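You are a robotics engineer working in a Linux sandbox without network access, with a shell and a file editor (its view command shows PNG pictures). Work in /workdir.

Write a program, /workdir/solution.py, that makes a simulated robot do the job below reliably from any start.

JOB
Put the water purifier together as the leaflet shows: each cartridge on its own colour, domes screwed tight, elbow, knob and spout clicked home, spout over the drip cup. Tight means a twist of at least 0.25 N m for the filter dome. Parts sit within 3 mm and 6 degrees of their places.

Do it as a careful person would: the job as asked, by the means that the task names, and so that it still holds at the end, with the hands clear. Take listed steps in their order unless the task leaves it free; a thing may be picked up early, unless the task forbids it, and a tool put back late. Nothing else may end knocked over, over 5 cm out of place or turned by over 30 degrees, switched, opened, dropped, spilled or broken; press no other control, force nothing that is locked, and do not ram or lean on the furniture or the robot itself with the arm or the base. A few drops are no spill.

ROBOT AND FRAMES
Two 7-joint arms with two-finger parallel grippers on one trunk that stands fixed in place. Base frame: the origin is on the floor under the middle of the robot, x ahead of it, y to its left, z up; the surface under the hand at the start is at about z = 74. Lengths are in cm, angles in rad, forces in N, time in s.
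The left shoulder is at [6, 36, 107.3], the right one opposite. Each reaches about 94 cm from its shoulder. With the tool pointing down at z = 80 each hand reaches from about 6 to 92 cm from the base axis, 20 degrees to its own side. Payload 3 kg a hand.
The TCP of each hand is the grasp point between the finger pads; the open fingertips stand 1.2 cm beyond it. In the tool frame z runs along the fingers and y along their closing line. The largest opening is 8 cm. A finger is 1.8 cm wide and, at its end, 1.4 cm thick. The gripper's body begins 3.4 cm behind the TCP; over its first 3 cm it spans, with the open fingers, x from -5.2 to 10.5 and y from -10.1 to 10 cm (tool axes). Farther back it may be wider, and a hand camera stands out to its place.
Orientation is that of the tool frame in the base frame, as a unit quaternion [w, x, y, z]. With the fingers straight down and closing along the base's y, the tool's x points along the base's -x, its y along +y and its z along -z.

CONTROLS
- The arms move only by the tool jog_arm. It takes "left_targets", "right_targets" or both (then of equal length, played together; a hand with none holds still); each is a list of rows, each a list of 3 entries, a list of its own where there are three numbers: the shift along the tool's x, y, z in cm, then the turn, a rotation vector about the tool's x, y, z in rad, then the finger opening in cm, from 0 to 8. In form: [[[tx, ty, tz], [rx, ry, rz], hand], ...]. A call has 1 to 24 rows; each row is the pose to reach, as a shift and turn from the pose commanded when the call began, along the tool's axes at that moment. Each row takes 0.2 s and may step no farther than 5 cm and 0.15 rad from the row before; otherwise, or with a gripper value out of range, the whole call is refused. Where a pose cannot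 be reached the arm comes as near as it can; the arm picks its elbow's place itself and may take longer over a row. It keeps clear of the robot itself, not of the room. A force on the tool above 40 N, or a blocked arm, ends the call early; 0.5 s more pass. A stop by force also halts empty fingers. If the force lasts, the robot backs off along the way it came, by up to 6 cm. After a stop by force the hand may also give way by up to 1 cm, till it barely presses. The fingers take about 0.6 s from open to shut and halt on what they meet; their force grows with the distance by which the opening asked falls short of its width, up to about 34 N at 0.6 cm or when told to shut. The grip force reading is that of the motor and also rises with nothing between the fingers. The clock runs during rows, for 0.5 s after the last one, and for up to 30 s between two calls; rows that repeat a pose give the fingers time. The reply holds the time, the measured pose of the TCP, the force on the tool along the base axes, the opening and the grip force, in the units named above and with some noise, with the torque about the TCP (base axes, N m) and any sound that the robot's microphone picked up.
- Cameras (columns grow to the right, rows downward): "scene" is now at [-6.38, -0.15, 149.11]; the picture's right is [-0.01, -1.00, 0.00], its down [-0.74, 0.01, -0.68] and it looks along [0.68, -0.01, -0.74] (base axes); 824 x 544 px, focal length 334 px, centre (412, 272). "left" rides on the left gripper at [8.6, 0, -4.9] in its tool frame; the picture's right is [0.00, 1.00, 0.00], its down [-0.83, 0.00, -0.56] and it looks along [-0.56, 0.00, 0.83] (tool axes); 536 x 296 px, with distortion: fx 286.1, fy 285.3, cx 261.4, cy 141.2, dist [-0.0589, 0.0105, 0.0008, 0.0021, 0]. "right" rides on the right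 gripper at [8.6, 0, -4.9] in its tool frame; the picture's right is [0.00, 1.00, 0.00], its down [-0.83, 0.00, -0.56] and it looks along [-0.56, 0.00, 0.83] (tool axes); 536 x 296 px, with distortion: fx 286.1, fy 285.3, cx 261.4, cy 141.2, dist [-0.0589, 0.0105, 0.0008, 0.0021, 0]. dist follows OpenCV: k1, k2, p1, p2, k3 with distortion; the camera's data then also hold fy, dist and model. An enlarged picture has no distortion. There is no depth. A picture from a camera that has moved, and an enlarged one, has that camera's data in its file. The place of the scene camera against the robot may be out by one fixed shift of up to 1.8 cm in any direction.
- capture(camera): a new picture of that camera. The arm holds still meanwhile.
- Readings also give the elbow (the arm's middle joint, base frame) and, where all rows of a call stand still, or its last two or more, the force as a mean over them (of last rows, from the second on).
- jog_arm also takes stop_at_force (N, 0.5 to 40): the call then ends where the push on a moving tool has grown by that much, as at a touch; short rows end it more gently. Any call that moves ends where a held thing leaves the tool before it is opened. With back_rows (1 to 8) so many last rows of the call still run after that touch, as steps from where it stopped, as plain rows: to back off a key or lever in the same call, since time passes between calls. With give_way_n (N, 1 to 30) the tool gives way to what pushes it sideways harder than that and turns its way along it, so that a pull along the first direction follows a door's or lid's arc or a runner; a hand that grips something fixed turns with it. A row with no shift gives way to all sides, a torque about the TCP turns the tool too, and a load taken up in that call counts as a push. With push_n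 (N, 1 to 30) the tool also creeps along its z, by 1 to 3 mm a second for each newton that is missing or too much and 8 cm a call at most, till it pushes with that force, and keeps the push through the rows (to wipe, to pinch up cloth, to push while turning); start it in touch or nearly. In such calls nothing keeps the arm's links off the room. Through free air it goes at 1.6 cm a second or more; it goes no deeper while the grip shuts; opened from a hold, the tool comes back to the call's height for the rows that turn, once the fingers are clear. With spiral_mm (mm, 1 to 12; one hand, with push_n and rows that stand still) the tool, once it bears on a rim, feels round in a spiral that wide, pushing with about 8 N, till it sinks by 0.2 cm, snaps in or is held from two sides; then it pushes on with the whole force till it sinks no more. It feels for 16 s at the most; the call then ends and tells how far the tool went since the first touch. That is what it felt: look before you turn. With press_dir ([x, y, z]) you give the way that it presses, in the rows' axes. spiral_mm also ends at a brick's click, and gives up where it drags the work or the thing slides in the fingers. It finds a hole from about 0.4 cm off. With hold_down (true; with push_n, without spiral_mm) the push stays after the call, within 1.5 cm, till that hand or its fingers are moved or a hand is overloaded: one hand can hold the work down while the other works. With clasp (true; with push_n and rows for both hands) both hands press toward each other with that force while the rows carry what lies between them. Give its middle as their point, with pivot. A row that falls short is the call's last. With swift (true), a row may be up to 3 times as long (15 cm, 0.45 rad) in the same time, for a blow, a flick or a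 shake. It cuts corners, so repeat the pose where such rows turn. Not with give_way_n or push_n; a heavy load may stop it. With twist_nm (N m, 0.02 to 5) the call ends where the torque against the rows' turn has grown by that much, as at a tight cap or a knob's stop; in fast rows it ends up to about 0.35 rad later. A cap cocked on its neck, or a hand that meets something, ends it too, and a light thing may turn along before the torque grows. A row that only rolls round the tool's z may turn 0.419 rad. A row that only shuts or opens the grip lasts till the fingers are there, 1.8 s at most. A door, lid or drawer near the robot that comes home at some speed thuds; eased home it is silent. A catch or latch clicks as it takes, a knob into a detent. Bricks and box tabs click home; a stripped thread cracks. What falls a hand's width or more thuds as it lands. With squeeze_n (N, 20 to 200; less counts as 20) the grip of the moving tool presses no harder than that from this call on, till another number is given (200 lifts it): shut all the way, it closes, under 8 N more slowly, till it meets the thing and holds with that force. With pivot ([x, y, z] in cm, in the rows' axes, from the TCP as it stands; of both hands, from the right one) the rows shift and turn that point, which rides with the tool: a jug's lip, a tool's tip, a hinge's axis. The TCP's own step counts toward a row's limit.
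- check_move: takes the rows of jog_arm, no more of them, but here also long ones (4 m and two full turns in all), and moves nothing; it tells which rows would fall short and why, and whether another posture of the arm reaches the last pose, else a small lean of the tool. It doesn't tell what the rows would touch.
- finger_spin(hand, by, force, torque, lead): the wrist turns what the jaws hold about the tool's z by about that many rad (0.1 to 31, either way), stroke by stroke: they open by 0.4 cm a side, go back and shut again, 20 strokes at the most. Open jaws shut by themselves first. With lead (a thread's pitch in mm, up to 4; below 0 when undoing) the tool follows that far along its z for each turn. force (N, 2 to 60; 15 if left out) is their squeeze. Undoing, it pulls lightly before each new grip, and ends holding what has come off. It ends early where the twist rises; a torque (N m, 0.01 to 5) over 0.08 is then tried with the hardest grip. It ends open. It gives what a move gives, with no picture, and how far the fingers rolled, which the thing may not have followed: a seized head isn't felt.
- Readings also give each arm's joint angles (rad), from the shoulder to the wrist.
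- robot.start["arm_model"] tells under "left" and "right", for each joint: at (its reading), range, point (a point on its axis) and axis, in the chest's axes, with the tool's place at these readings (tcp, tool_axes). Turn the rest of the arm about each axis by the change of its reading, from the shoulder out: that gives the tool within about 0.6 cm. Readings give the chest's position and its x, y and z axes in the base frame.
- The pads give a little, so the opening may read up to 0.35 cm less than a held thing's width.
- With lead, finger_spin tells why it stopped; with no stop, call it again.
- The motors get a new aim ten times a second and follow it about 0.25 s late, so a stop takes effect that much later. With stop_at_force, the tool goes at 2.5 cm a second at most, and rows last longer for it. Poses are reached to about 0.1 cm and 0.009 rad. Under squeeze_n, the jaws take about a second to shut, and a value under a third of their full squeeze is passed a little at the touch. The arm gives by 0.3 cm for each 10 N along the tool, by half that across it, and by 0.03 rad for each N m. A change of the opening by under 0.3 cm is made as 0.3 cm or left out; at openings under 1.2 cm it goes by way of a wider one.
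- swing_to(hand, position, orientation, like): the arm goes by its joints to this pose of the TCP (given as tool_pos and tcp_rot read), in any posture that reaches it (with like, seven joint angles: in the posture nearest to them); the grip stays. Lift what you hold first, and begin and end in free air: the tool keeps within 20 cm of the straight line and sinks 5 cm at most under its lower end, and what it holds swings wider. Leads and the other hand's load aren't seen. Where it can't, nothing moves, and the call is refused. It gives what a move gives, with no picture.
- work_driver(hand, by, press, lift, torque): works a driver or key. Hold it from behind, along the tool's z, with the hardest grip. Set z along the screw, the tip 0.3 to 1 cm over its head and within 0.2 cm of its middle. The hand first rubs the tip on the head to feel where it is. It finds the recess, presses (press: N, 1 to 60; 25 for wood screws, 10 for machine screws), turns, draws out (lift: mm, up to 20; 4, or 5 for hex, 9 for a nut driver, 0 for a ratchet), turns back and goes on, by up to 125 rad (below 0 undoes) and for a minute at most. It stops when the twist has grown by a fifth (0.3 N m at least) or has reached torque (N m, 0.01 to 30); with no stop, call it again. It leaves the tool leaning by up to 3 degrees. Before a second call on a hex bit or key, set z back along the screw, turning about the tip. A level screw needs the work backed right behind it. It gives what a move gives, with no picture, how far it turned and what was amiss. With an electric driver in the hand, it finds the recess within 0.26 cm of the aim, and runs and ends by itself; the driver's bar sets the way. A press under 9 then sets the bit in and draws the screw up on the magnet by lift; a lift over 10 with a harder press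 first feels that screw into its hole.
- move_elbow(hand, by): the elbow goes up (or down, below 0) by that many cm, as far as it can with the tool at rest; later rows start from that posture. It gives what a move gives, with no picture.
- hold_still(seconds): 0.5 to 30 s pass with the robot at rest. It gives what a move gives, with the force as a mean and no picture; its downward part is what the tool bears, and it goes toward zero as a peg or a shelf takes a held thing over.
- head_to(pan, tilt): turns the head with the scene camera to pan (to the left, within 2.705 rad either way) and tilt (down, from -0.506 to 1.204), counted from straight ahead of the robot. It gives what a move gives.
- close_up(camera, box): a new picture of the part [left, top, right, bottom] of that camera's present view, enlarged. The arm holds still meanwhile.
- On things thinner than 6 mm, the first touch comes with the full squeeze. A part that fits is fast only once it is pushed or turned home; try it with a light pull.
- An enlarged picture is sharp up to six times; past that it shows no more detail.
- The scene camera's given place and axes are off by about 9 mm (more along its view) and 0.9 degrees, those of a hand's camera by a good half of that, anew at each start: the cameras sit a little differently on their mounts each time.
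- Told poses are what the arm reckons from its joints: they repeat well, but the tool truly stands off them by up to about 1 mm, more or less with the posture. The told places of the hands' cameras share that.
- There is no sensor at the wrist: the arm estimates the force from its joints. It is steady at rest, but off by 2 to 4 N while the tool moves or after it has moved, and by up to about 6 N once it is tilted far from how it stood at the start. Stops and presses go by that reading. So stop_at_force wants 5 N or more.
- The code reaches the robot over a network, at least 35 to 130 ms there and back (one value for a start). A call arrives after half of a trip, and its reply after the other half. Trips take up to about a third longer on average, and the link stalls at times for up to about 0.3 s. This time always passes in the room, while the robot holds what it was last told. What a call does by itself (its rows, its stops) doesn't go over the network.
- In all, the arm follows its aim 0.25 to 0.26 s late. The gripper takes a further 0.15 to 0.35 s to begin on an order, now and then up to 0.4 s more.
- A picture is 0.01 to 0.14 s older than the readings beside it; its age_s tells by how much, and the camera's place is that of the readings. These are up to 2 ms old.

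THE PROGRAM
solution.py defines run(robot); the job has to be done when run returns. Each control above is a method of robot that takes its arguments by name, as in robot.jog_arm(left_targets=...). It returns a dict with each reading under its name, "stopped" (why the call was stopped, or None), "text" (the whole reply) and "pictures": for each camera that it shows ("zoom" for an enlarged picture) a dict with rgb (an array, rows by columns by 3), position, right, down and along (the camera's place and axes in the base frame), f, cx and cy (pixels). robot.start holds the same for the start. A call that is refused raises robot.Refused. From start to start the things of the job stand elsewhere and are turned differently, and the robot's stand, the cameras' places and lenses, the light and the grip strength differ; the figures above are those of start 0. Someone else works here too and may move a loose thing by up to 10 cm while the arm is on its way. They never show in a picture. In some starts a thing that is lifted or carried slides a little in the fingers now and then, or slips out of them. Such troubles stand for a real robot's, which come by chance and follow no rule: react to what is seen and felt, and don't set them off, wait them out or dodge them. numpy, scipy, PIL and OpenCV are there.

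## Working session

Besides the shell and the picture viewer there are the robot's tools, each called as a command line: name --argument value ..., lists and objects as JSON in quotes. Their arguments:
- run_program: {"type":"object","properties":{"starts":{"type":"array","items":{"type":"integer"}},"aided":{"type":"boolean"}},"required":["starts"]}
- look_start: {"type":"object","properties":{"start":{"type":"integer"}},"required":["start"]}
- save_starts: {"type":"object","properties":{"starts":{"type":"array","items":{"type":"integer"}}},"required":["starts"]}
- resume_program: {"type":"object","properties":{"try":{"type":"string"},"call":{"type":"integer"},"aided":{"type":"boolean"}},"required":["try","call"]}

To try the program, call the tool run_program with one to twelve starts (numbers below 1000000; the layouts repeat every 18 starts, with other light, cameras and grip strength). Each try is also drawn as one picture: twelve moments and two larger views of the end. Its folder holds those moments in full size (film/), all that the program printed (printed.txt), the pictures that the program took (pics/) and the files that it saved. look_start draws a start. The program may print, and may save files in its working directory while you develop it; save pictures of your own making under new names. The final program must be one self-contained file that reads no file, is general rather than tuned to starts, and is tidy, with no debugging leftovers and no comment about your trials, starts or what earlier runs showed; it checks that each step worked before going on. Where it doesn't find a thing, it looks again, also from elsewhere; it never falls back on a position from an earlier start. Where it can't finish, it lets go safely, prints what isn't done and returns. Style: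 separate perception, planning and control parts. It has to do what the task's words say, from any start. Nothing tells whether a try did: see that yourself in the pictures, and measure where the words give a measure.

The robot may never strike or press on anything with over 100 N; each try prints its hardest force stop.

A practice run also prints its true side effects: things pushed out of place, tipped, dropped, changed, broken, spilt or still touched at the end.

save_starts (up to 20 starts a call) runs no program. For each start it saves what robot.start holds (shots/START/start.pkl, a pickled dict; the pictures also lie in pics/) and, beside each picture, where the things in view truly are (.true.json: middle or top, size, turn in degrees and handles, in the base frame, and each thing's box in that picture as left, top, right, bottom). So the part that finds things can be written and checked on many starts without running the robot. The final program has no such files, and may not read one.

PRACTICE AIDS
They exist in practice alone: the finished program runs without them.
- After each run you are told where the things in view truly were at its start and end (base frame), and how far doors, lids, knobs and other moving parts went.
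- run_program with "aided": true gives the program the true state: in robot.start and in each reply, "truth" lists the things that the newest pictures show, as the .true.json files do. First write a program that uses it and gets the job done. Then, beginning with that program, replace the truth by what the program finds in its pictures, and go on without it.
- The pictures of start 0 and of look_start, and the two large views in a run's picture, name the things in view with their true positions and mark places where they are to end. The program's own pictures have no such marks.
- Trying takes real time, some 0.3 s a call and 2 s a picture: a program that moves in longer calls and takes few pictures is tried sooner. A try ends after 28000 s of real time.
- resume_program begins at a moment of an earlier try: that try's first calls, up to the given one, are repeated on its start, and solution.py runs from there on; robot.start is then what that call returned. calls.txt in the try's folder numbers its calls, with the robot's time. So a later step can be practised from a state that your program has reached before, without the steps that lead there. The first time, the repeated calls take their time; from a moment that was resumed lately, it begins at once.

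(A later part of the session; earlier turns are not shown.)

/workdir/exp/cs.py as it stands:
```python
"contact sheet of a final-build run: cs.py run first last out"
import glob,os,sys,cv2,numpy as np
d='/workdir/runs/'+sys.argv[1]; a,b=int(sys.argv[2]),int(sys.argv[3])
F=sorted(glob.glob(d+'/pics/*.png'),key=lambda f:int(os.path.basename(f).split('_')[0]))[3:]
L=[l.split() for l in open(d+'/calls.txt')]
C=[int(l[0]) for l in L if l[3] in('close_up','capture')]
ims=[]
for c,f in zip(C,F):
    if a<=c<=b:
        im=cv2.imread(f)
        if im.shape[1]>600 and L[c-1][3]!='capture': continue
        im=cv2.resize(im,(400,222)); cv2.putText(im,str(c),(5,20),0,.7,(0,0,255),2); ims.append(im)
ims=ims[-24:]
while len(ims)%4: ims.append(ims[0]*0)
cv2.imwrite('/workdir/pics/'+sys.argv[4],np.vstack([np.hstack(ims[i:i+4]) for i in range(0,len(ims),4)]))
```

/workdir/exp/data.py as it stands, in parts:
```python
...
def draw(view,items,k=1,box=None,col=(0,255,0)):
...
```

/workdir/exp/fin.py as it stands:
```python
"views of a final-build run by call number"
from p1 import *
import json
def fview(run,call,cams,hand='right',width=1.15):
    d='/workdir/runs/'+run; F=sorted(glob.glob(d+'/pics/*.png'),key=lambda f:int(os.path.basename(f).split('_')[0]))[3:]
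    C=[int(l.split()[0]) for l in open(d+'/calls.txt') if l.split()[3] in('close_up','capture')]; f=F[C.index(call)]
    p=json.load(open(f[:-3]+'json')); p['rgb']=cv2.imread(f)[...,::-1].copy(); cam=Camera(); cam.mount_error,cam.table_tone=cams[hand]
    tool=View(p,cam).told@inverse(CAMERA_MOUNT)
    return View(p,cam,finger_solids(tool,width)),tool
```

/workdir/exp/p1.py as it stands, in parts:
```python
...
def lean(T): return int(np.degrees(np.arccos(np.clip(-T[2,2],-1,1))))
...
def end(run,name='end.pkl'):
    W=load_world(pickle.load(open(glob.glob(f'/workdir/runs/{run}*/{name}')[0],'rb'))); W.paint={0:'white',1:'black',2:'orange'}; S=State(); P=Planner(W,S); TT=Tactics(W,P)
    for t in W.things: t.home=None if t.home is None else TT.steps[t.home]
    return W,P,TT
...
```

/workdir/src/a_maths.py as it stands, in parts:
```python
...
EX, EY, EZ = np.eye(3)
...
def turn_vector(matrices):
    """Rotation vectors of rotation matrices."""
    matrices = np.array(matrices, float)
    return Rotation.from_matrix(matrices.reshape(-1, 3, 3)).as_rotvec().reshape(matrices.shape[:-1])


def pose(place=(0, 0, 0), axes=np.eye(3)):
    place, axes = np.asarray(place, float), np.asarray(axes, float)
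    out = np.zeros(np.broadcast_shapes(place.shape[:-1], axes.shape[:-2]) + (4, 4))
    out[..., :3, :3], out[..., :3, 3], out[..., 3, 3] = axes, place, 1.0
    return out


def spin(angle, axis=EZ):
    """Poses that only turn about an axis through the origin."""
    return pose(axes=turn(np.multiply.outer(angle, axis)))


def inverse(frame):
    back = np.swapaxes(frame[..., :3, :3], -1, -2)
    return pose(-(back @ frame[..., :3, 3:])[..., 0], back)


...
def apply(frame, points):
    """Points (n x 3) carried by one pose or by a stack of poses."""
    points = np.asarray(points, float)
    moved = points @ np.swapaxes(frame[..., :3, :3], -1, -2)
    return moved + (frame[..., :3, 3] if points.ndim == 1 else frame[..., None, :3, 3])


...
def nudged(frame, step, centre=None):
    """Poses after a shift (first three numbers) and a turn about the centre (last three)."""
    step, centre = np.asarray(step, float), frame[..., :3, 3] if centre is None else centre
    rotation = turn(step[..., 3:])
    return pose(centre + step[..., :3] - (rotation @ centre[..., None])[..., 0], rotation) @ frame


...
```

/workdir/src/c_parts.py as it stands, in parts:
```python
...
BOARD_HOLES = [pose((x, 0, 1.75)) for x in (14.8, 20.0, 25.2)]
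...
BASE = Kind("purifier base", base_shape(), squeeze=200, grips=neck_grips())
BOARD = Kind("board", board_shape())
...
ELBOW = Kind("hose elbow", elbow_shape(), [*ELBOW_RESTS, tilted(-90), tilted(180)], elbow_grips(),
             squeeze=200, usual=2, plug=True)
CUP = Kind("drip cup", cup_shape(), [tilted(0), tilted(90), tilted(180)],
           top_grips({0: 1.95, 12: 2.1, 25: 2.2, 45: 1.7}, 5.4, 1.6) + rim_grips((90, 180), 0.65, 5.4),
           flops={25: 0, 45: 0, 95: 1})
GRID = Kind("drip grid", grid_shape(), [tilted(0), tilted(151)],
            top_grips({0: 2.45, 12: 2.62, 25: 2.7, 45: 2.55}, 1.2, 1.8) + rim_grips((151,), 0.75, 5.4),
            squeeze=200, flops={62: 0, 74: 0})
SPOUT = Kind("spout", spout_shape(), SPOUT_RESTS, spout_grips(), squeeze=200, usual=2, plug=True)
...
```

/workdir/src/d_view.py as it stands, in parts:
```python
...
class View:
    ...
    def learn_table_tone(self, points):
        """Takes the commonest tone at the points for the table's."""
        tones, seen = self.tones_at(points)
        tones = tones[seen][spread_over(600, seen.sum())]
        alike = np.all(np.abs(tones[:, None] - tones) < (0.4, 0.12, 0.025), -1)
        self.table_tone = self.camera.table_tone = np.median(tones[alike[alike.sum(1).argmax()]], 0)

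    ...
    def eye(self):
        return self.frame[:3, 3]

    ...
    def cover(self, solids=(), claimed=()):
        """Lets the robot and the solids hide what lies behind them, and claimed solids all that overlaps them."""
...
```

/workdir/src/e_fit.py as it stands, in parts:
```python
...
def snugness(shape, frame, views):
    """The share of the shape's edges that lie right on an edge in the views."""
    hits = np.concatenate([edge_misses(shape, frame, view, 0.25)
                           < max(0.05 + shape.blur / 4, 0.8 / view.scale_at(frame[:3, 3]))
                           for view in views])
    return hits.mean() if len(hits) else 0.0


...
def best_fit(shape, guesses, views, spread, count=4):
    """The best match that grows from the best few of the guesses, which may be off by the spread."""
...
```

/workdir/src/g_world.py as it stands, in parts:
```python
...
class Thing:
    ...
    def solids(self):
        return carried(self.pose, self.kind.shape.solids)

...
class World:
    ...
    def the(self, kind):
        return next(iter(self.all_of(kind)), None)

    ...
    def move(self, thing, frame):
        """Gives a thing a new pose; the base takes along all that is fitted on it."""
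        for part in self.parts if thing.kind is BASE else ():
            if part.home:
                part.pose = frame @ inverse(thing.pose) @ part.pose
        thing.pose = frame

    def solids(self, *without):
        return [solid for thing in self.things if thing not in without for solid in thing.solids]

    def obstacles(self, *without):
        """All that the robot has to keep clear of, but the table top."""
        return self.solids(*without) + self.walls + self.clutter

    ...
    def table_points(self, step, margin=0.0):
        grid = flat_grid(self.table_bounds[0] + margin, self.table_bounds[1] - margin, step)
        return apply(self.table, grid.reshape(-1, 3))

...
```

View /workdir/pics/ends.png

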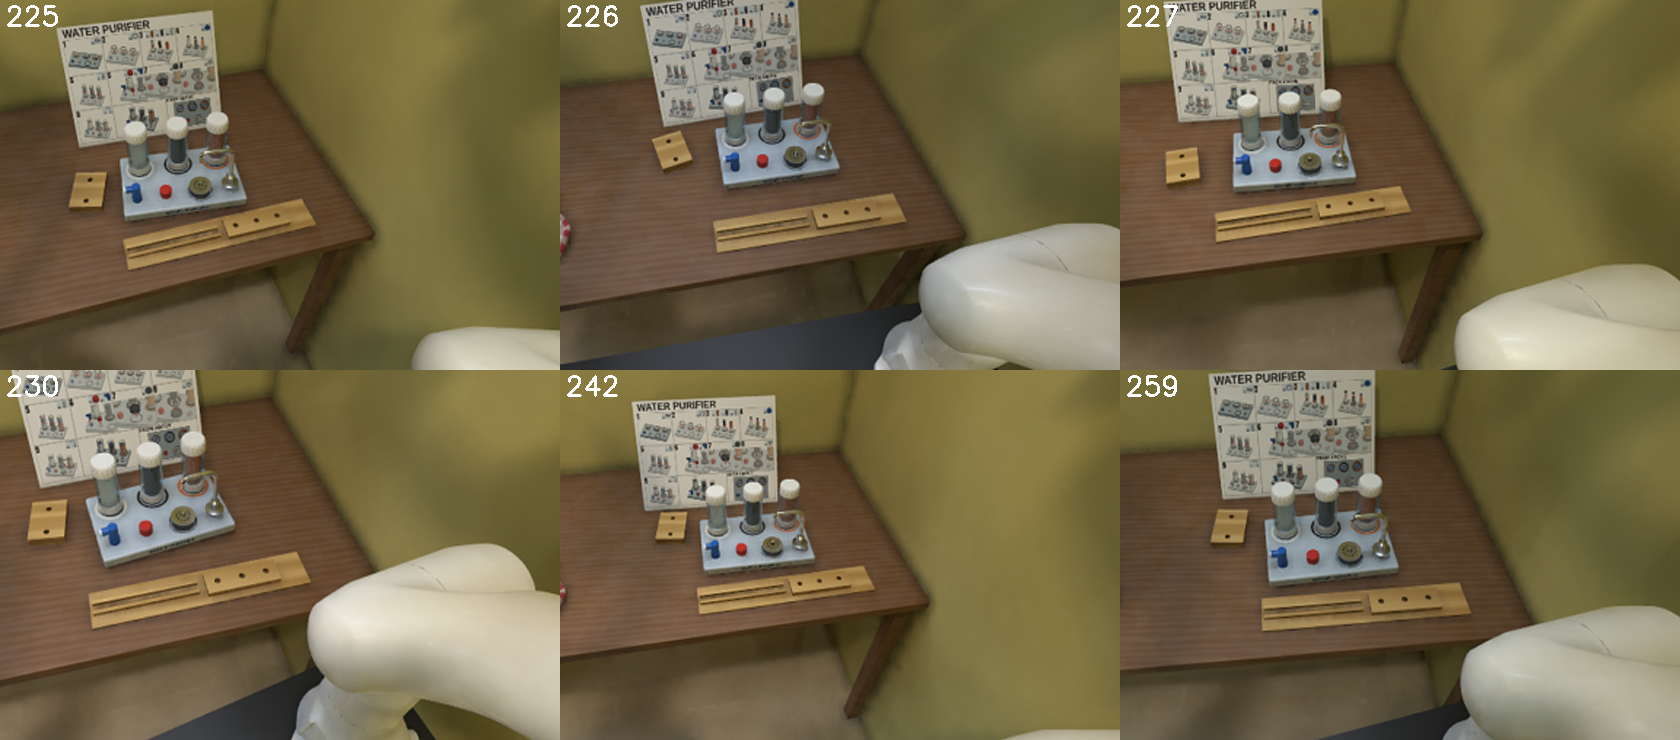

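```bash
cd /workdir && python3 exp/cs.py 061_start242 975 1075 a.png; python3 exp/cs.py 061_start242 780 870 b.png; python3 exp/cs.py 061_start242 1075 1160 c.png;  sed -n 985,1034p runs/061_start242/calls.txt | awk '{printf "%s:%s:%s ",$1,$2,$4}'; echo; sed -n 785,840p runs/061_start242/calls.txt | awk '{printf "%s:%s:%s ",$1,$2,$4}'
```

```text
985:1584.3:jog_arm 986:1584.4:close_up 987:1585.3:close_up 988:1589.1:jog_arm 989:1589.3:close_up 990:1592.7:jog_arm 991:1592.8:close_up 992:1595.1:jog_arm 993:1597.0:jog_arm 994:1598.3:jog_arm 995:1600.5:jog_arm 996:1600.6:close_up 997:1600.9:close_up 998:1604.5:jog_arm 999:1604.7:close_up 1000:1607.9:jog_arm 1001:1608.1:close_up 1002:1608.3:close_up 1003:1609.2:jog_arm 1004:1610.0:jog_arm 1005:1612.3:jog_arm 1006:1613.4:jog_arm 1007:1613.5:close_up 1008:1613.8:close_up 1009:1614.7:jog_arm 1010:1616.9:jog_arm 1011:1634.3:jog_arm 1012:1635.3:jog_arm 1013:1635.4:close_up 1014:1635.7:close_up 1015:1636.5:jog_arm 1016:1638.9:jog_arm 1017:1656.1:jog_arm 1018:1657.1:jog_arm 1019:1657.3:close_up 1020:1657.5:close_up 1021:1658.4:jog_arm 1022:1659.4:jog_arm 1023:1660.7:jog_arm 1024:1662.6:jog_arm 1025:1663.7:jog_arm 1026:1665.1:jog_arm 1027:1666.0:jog_arm 1028:1666.8:jog_arm 1029:1667.6:jog_arm 1030:1669.2:swing_to 1031:1670.8:swing_to 1032:1672.3:swing_to 1033:1674.5:swing_to 1034:1674.6:capture 
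785:1263.7:close_up 786:1266.8:jog_arm 787:1266.9:close_up 788:1270.2:jog_arm 789:1270.3:close_up 790:1272.6:jog_arm 791:1274.7:jog_arm 792:1276.0:jog_arm 793:1277.6:jog_arm 794:1278.7:jog_arm 795:1280.3:jog_arm 796:1281.5:jog_arm 797:1282.8:jog_arm 798:1285.3:swing_to 799:1287.0:swing_to 800:1289.4:swing_to 801:1290.7:swing_to 802:1290.8:capture 803:1291.0:close_up 804:1291.1:close_up 805:1291.2:close_up 806:1291.4:close_up 807:1291.5:close_up 808:1291.7:close_up 809:1304.0:jog_arm 810:1304.1:close_up 811:1307.5:jog_arm 812:1307.6:close_up 813:1308.1:close_up 814:1312.2:jog_arm 815:1312.3:close_up 816:1315.6:jog_arm 817:1315.8:close_up 818:1318.1:jog_arm 819:1320.1:jog_arm 820:1321.9:jog_arm 821:1324.2:jog_arm 822:1324.3:close_up 823:1324.5:close_up 824:1325.6:jog_arm 825:1326.8:jog_arm 826:1327.6:jog_arm 827:1328.5:jog_arm 828:1329.4:jog_arm 829:1332.3:jog_arm 830:1335.7:jog_arm 831:1335.8:close_up 832:1337.1:jog_arm 833:1339.2:jog_arm 834:1341.0:jog_arm 835:1342.3:jog_arm 836:1344.3:jog_arm 837:1349.0:jog_arm 838:1349.1:capture 839:1349.2:close_up 840:1349.3:close_up 
```

View /workdir/pics/a.png

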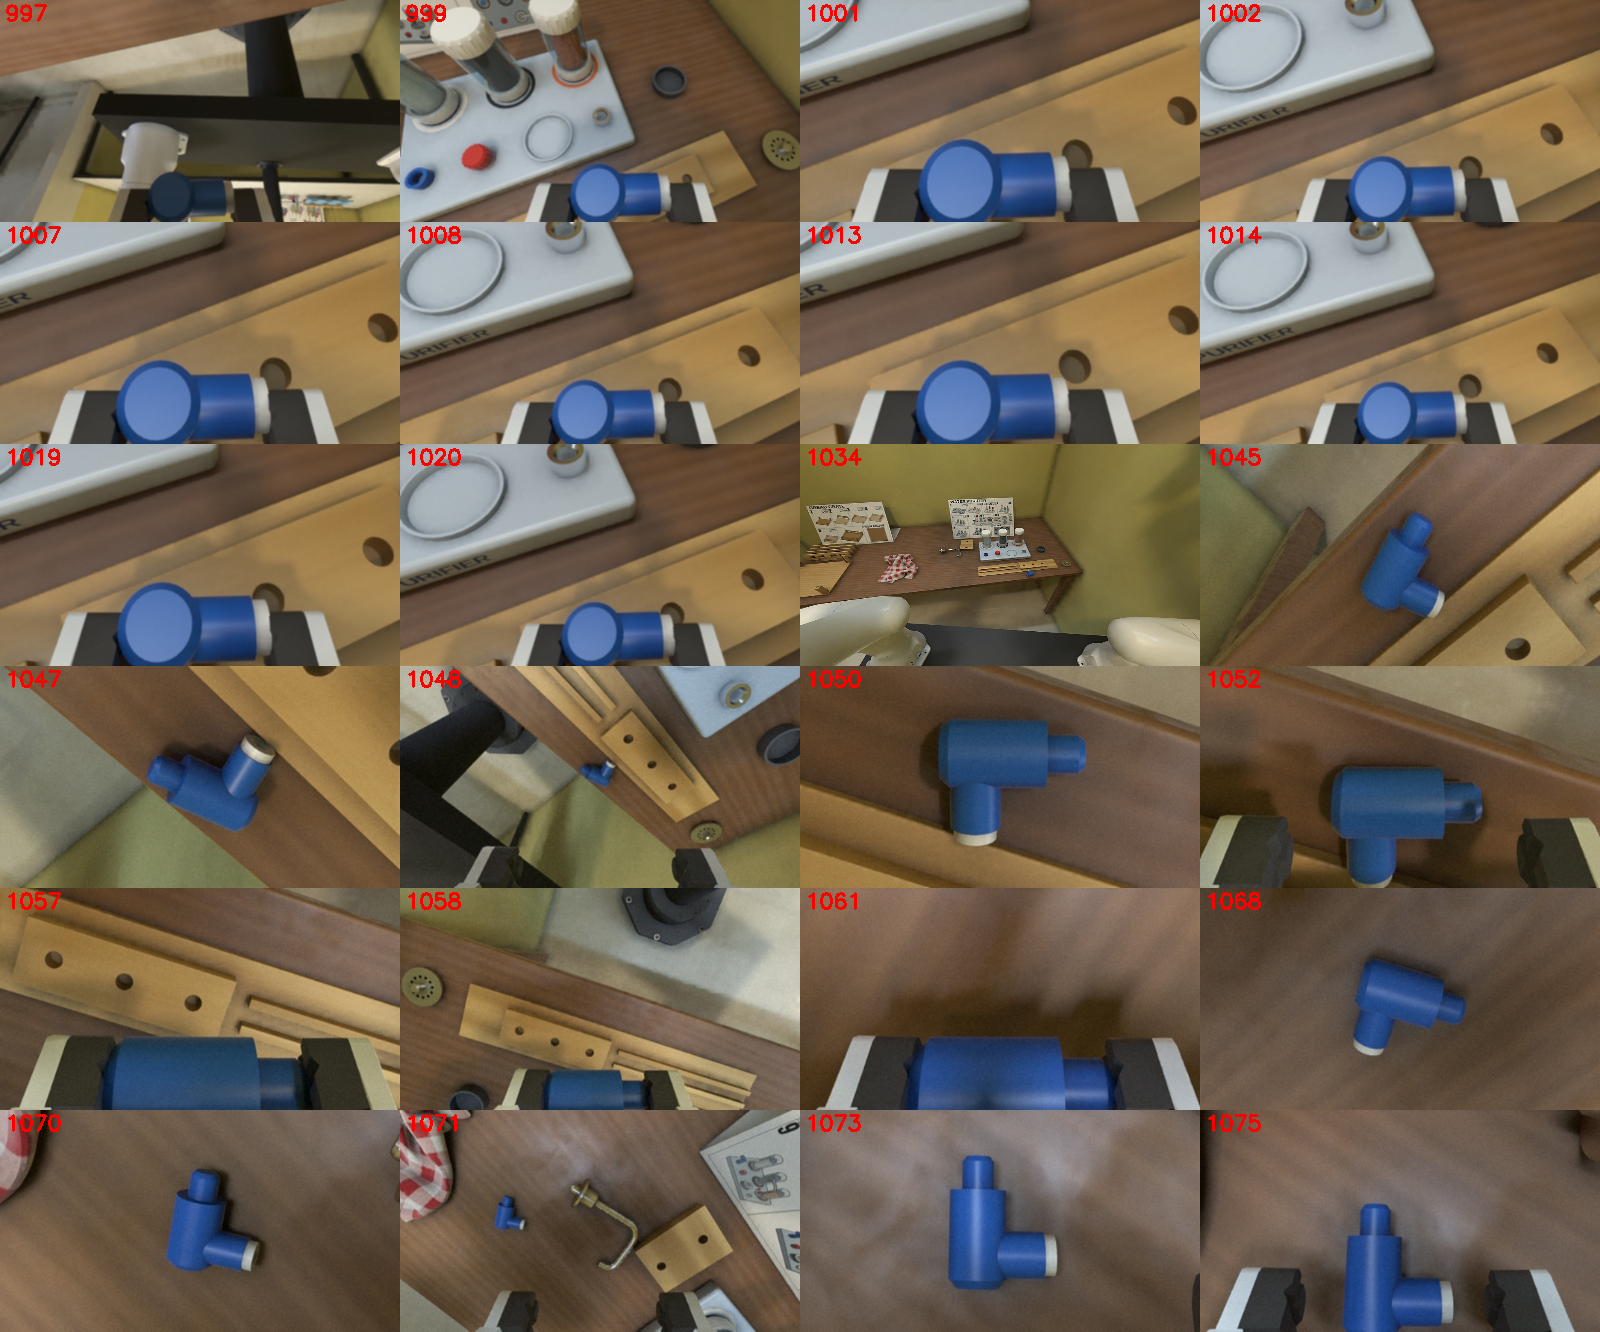

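View /workdir/pics/b.png

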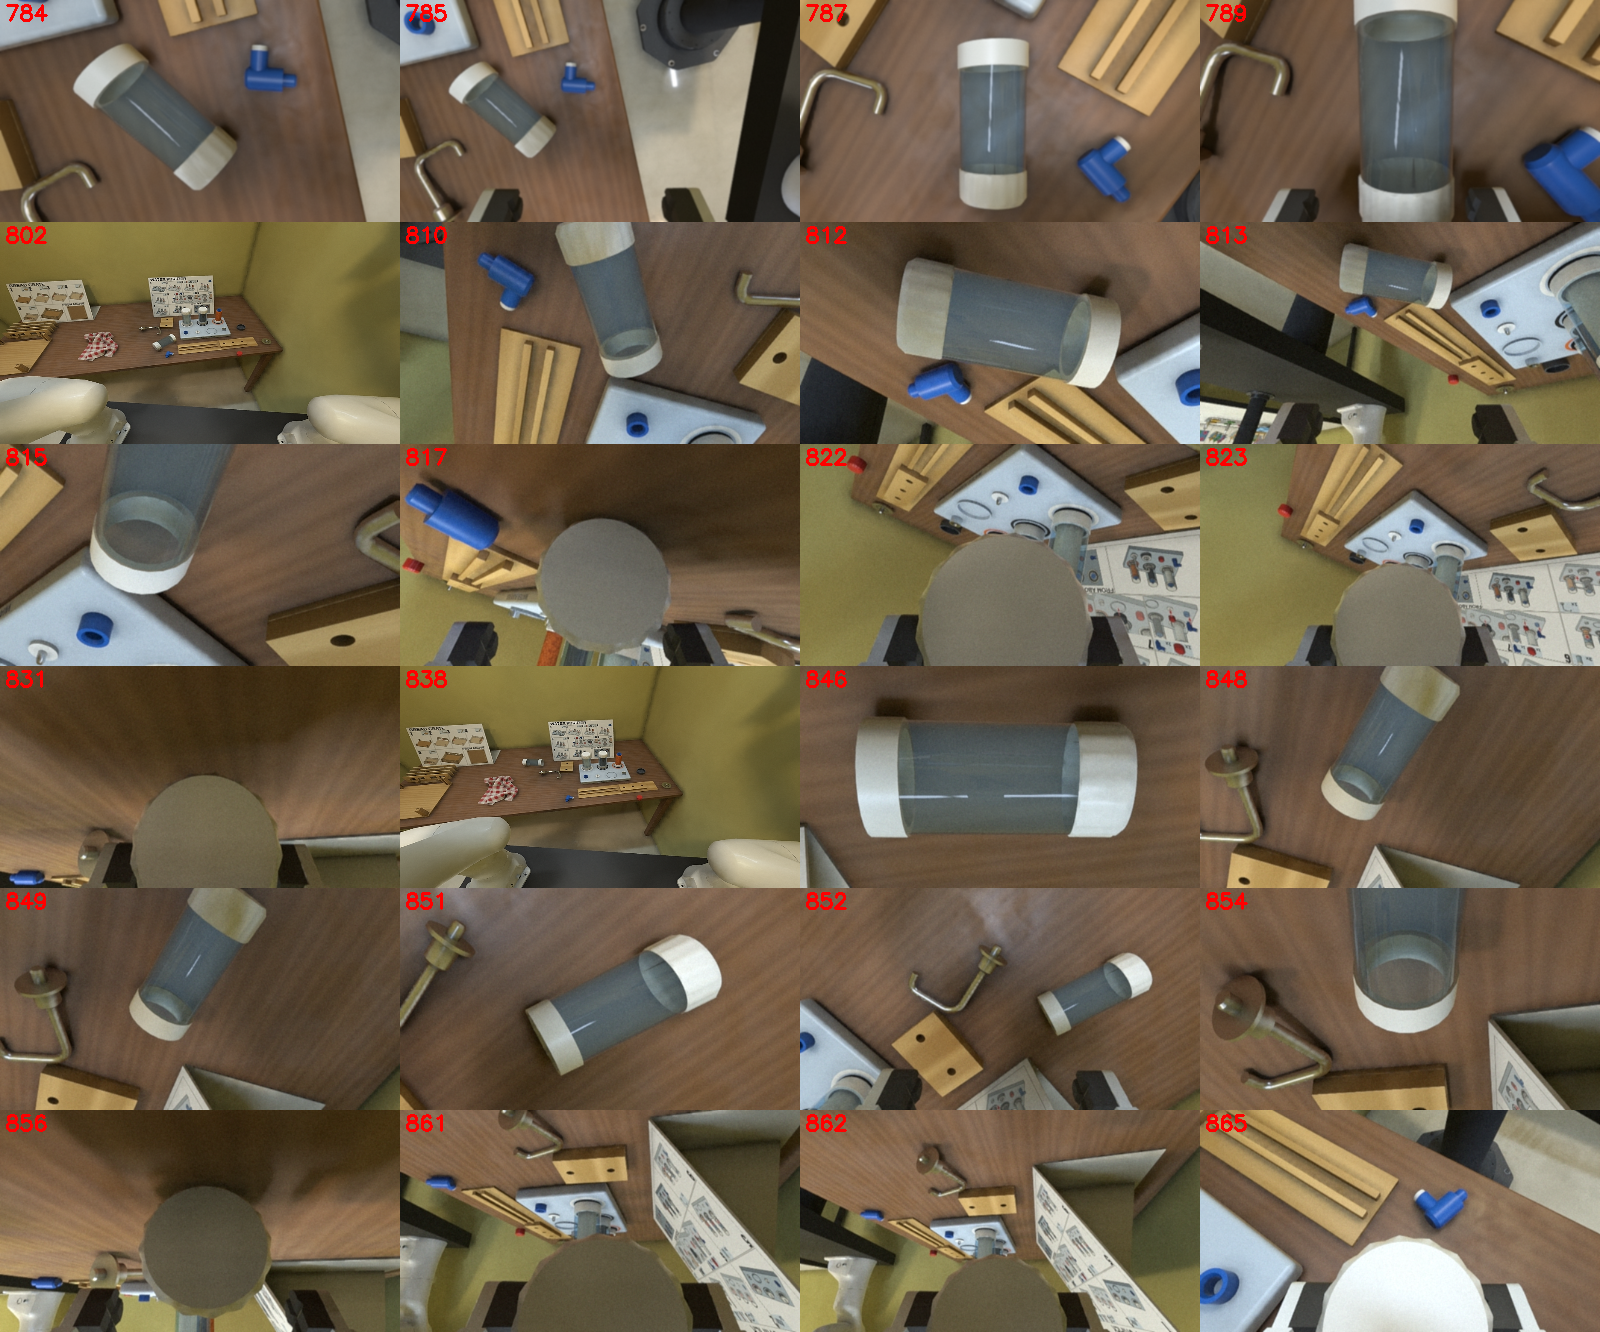

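View /workdir/pics/c.png

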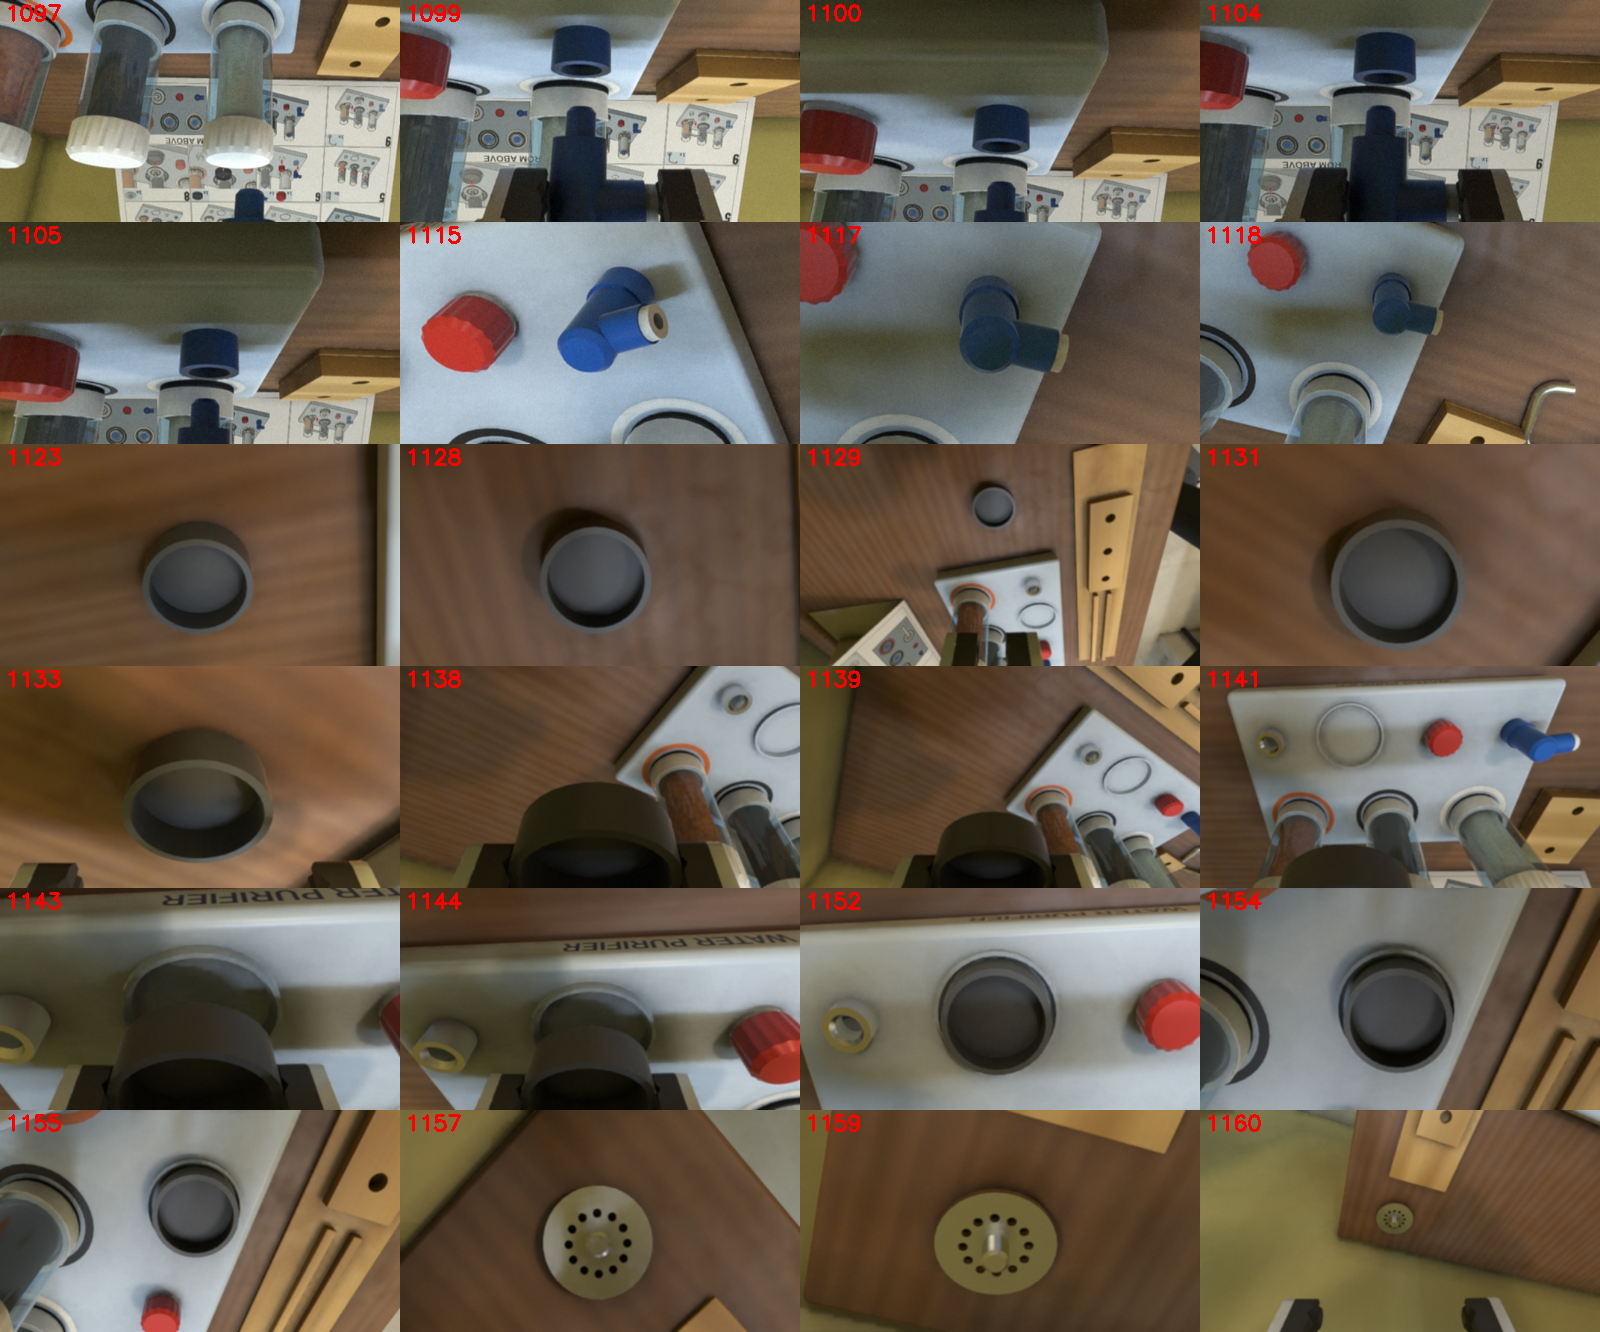

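```bash
cd /workdir && cat > exp/e242.py <<'EOF'
from fin import *
run='061_start242'
W,P,TT=end('041_start134','end.pkl'); base=W.the(BASE); board=W.the(BOARD)
W.things=[t for t in W.things if t.kind not in (ELBOW,CUP,GRID,SPOUT)]
W.move(base,pose((70.5,3.0,74))@spin(np.radians(-77.7)))
def fv(c,tone=None,mount=np.eye(4),w=3.8): return fview(run,c,{'right':(mount,tone)},'right',w)
v=fv(999)[0]; v.cover(claimed=W.solids()).learn_table_tone(W.table_points(0.7,3)); cam=v.camera
EOF
./exp/t <<'EOF'
from e242 import *
print('board (other run)',board.pose[:3,3],turn_vector(board.pose[:3,:3]))
ims=[]
for c in (785,810,999,1002,1008,1014,1020,1048):
    v,tool=fv(c,cam.table_tone); v.cover(W.obstacles(board))
    g=nudged(board.pose,np.array([(x,y,0,0,0,a) for x in np.arange(-2,2.1,.25) for y in np.arange(-2,2.1,.25) for a in (-.04,-.02,0,.02,.04)]),board.centre)
    m=best_fit(BOARD.shape,g,[v],(.2,.2,.01,0,0,.01),6)
    print(c,'%.2f %.2f'%(m.score,snugness(BOARD.shape,m.pose,[v])),'hole',(m.pose@BOARD_HOLES[0])[:3,3],turn_vector(m.pose[:3,:3])[2].round(3),'tool',tool[:3,3],lean(tool))
    ims.append(draw(v,[(BOARD.shape,m.pose)]))
for c in (1001,1007,1013,1019):
    v,tool=fv(c,cam.table_tone)
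    g=np.array([tool@inverse(g.frame) for g in ELBOW.grips if g.width==3.85]); m=best_fit(ELBOW.shape,g,[v],(.2,.2,.2,.05,.05,.05),4)
    print(c,'%.2f'%m.score,'plug',apply(m.pose,-1.2*EZ),m.pose[:3,2]); ims.append(draw(v,[(ELBOW.shape,m.pose)]))
cv2.imwrite('/workdir/pics/e.png',np.vstack([np.hstack([cv2.resize(i,(536,294)) for i in ims[k:k+3]]) for k in (0,3,6,9)])[...,::-1])
EOF
```

```text
board (other run) [52.691  5.154 74.01 ] [ 0.     0.    -1.328]
785 0.13 0.61 hole [ 57.757 -11.176  75.756] -1.309 tool [42.966 23.872 94.489] 19
810 0.28 1.00 hole [56.396 -9.245 75.767] -1.334 tool [54.335 23.85  94.739] 0
999 0.13 0.43 hole [ 55.714 -10.342  75.761] -1.325 tool [ 55.337 -10.921  96.687] 63
1002 0.22 0.71 hole [55.377 -8.916 75.762] -1.327 tool [ 55.419 -10.839  80.756] 63
1008 0.23 0.73 hole [55.38  -8.899 75.759] -1.328 tool [ 55.332 -10.82   80.286] 64
1014 0.22 0.73 hole [55.366 -8.906 75.756] -1.328 tool [ 55.036 -10.885  79.882] 64
1020 0.23 0.74 hole [55.388 -8.872 75.76 ] -1.328 tool [ 55.42  -11.252  79.978] 65
1048 0.29 0.44 hole [ 56.904 -11.115  75.767] -1.335 tool [53.959 -5.457 94.439] 0
1001 0.67 plug [55.728 -9.711 76.877] [ 0.026 -0.02   0.999]
1007 0.67 plug [55.673 -9.77  76.392] [ 0.019 -0.003  1.   ]
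1013 0.68 plug [55.4   -9.826 76.002] [ 0.011 -0.003  1.   ]
1019 0.67 plug [ 55.811 -10.21   76.105] [ 0.007 -0.001  1.   ]
```

View /workdir/pics/e.png

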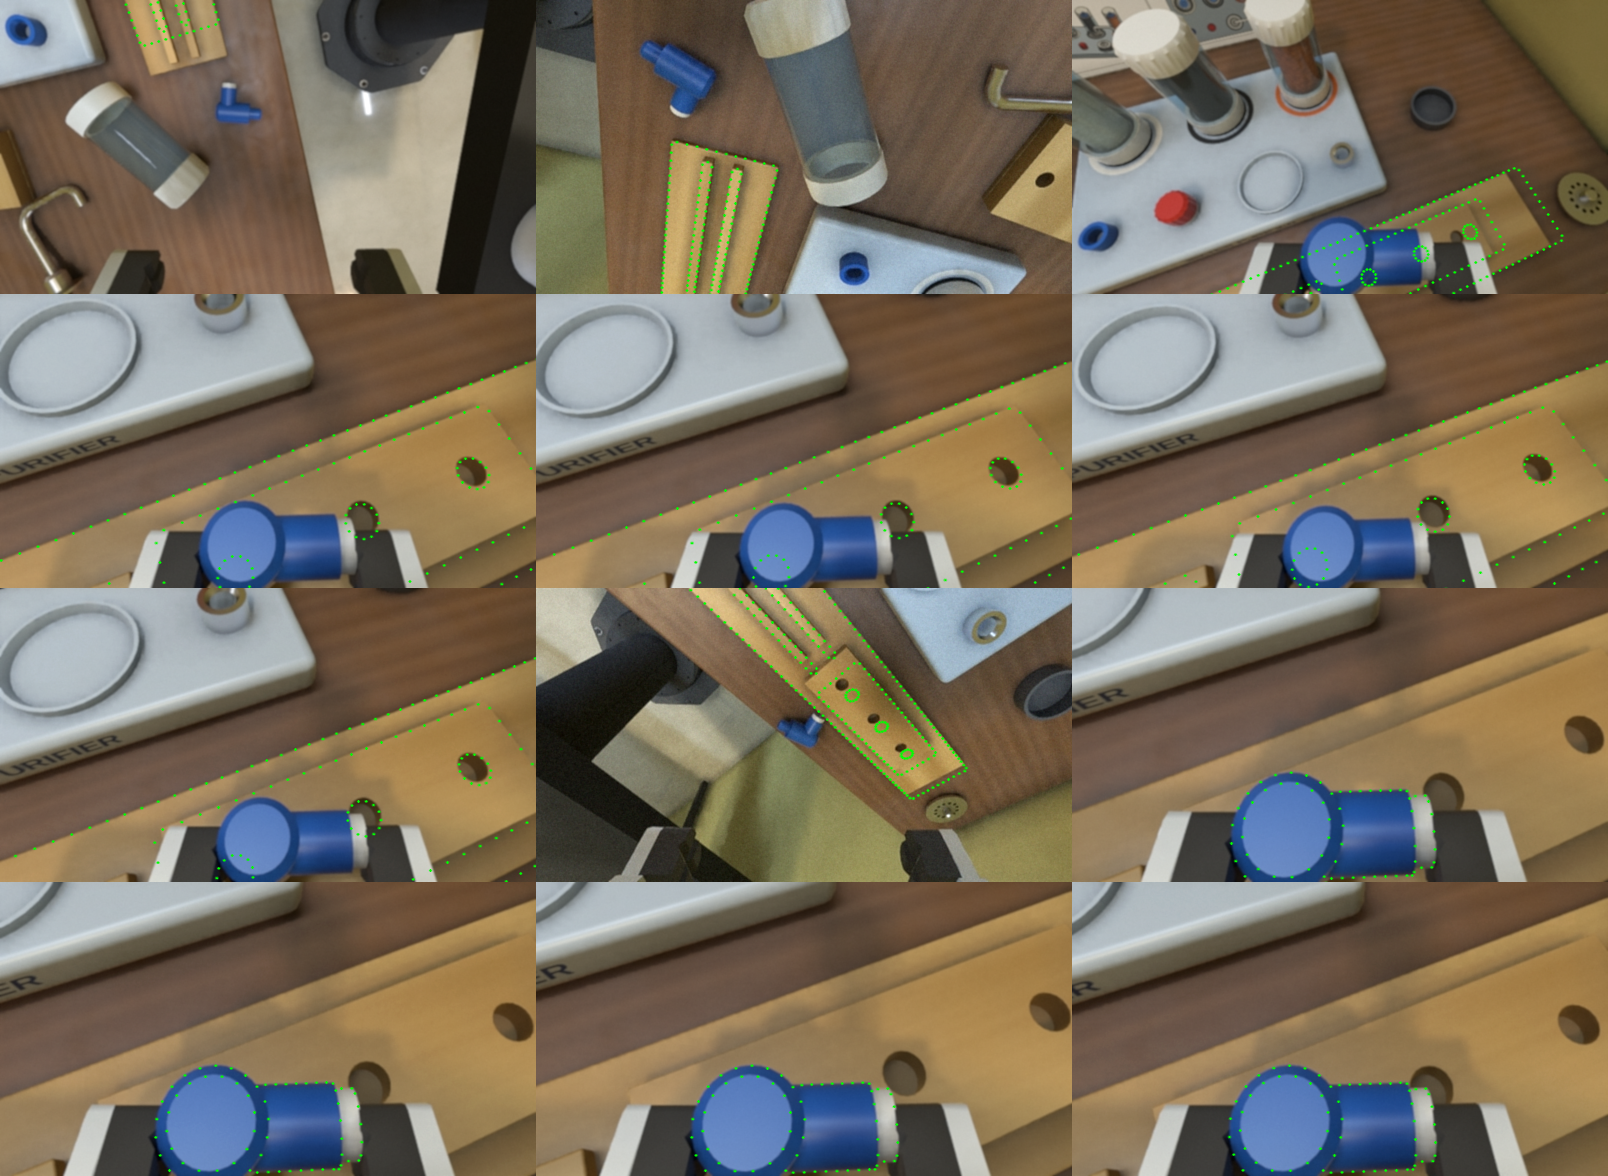

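```bash
cd /workdir; ls; ls src exp/old; wc -l src/*.py solution.py; cmp solution.py exp/old/final_e.py && echo same
```

```text
build.py
exp
pics
runs
shots
solution.py
src
start0
survey.py
exp/old:
final_a.py
final_b.py
final_c.py
final_d.py
final_e.py
src_ctx10
src_ctx11
src_ctx12
src_ctx13
src_ctx14
src_ctx15
src_ctx16
src_ctx6
src_ctx7
src_ctx8
src_ctx9
world0.pkl
world1.pkl
world10.pkl
world11.pkl
world12.pkl
world13.pkl
world14.pkl
world15.pkl
world16.pkl
world17.pkl
world2.pkl
world3.pkl
world4.pkl
world5.pkl
world6.pkl
world7.pkl
world8.pkl
world9.pkl

src:
a_maths.py
b_shape.py
c_parts.py
d_view.py
e_fit.py
f_arm.py
g_world.py
h_plan.py
h_tactics.py
i_rig.py
j_sight.py
k_skills.py
l_job.py
z_dev.py
   113 src/a_maths.py
   216 src/b_shape.py
   282 src/c_parts.py
   179 src/d_view.py
   222 src/e_fit.py
   141 src/f_arm.py
   413 src/g_world.py
   525 src/h_plan.py
   147 src/h_tactics.py
   224 src/i_rig.py
   312 src/j_sight.py
   289 src/k_skills.py
   138 src/l_job.py
    72 src/z_dev.py
  3198 solution.py
  6471 total
same
```

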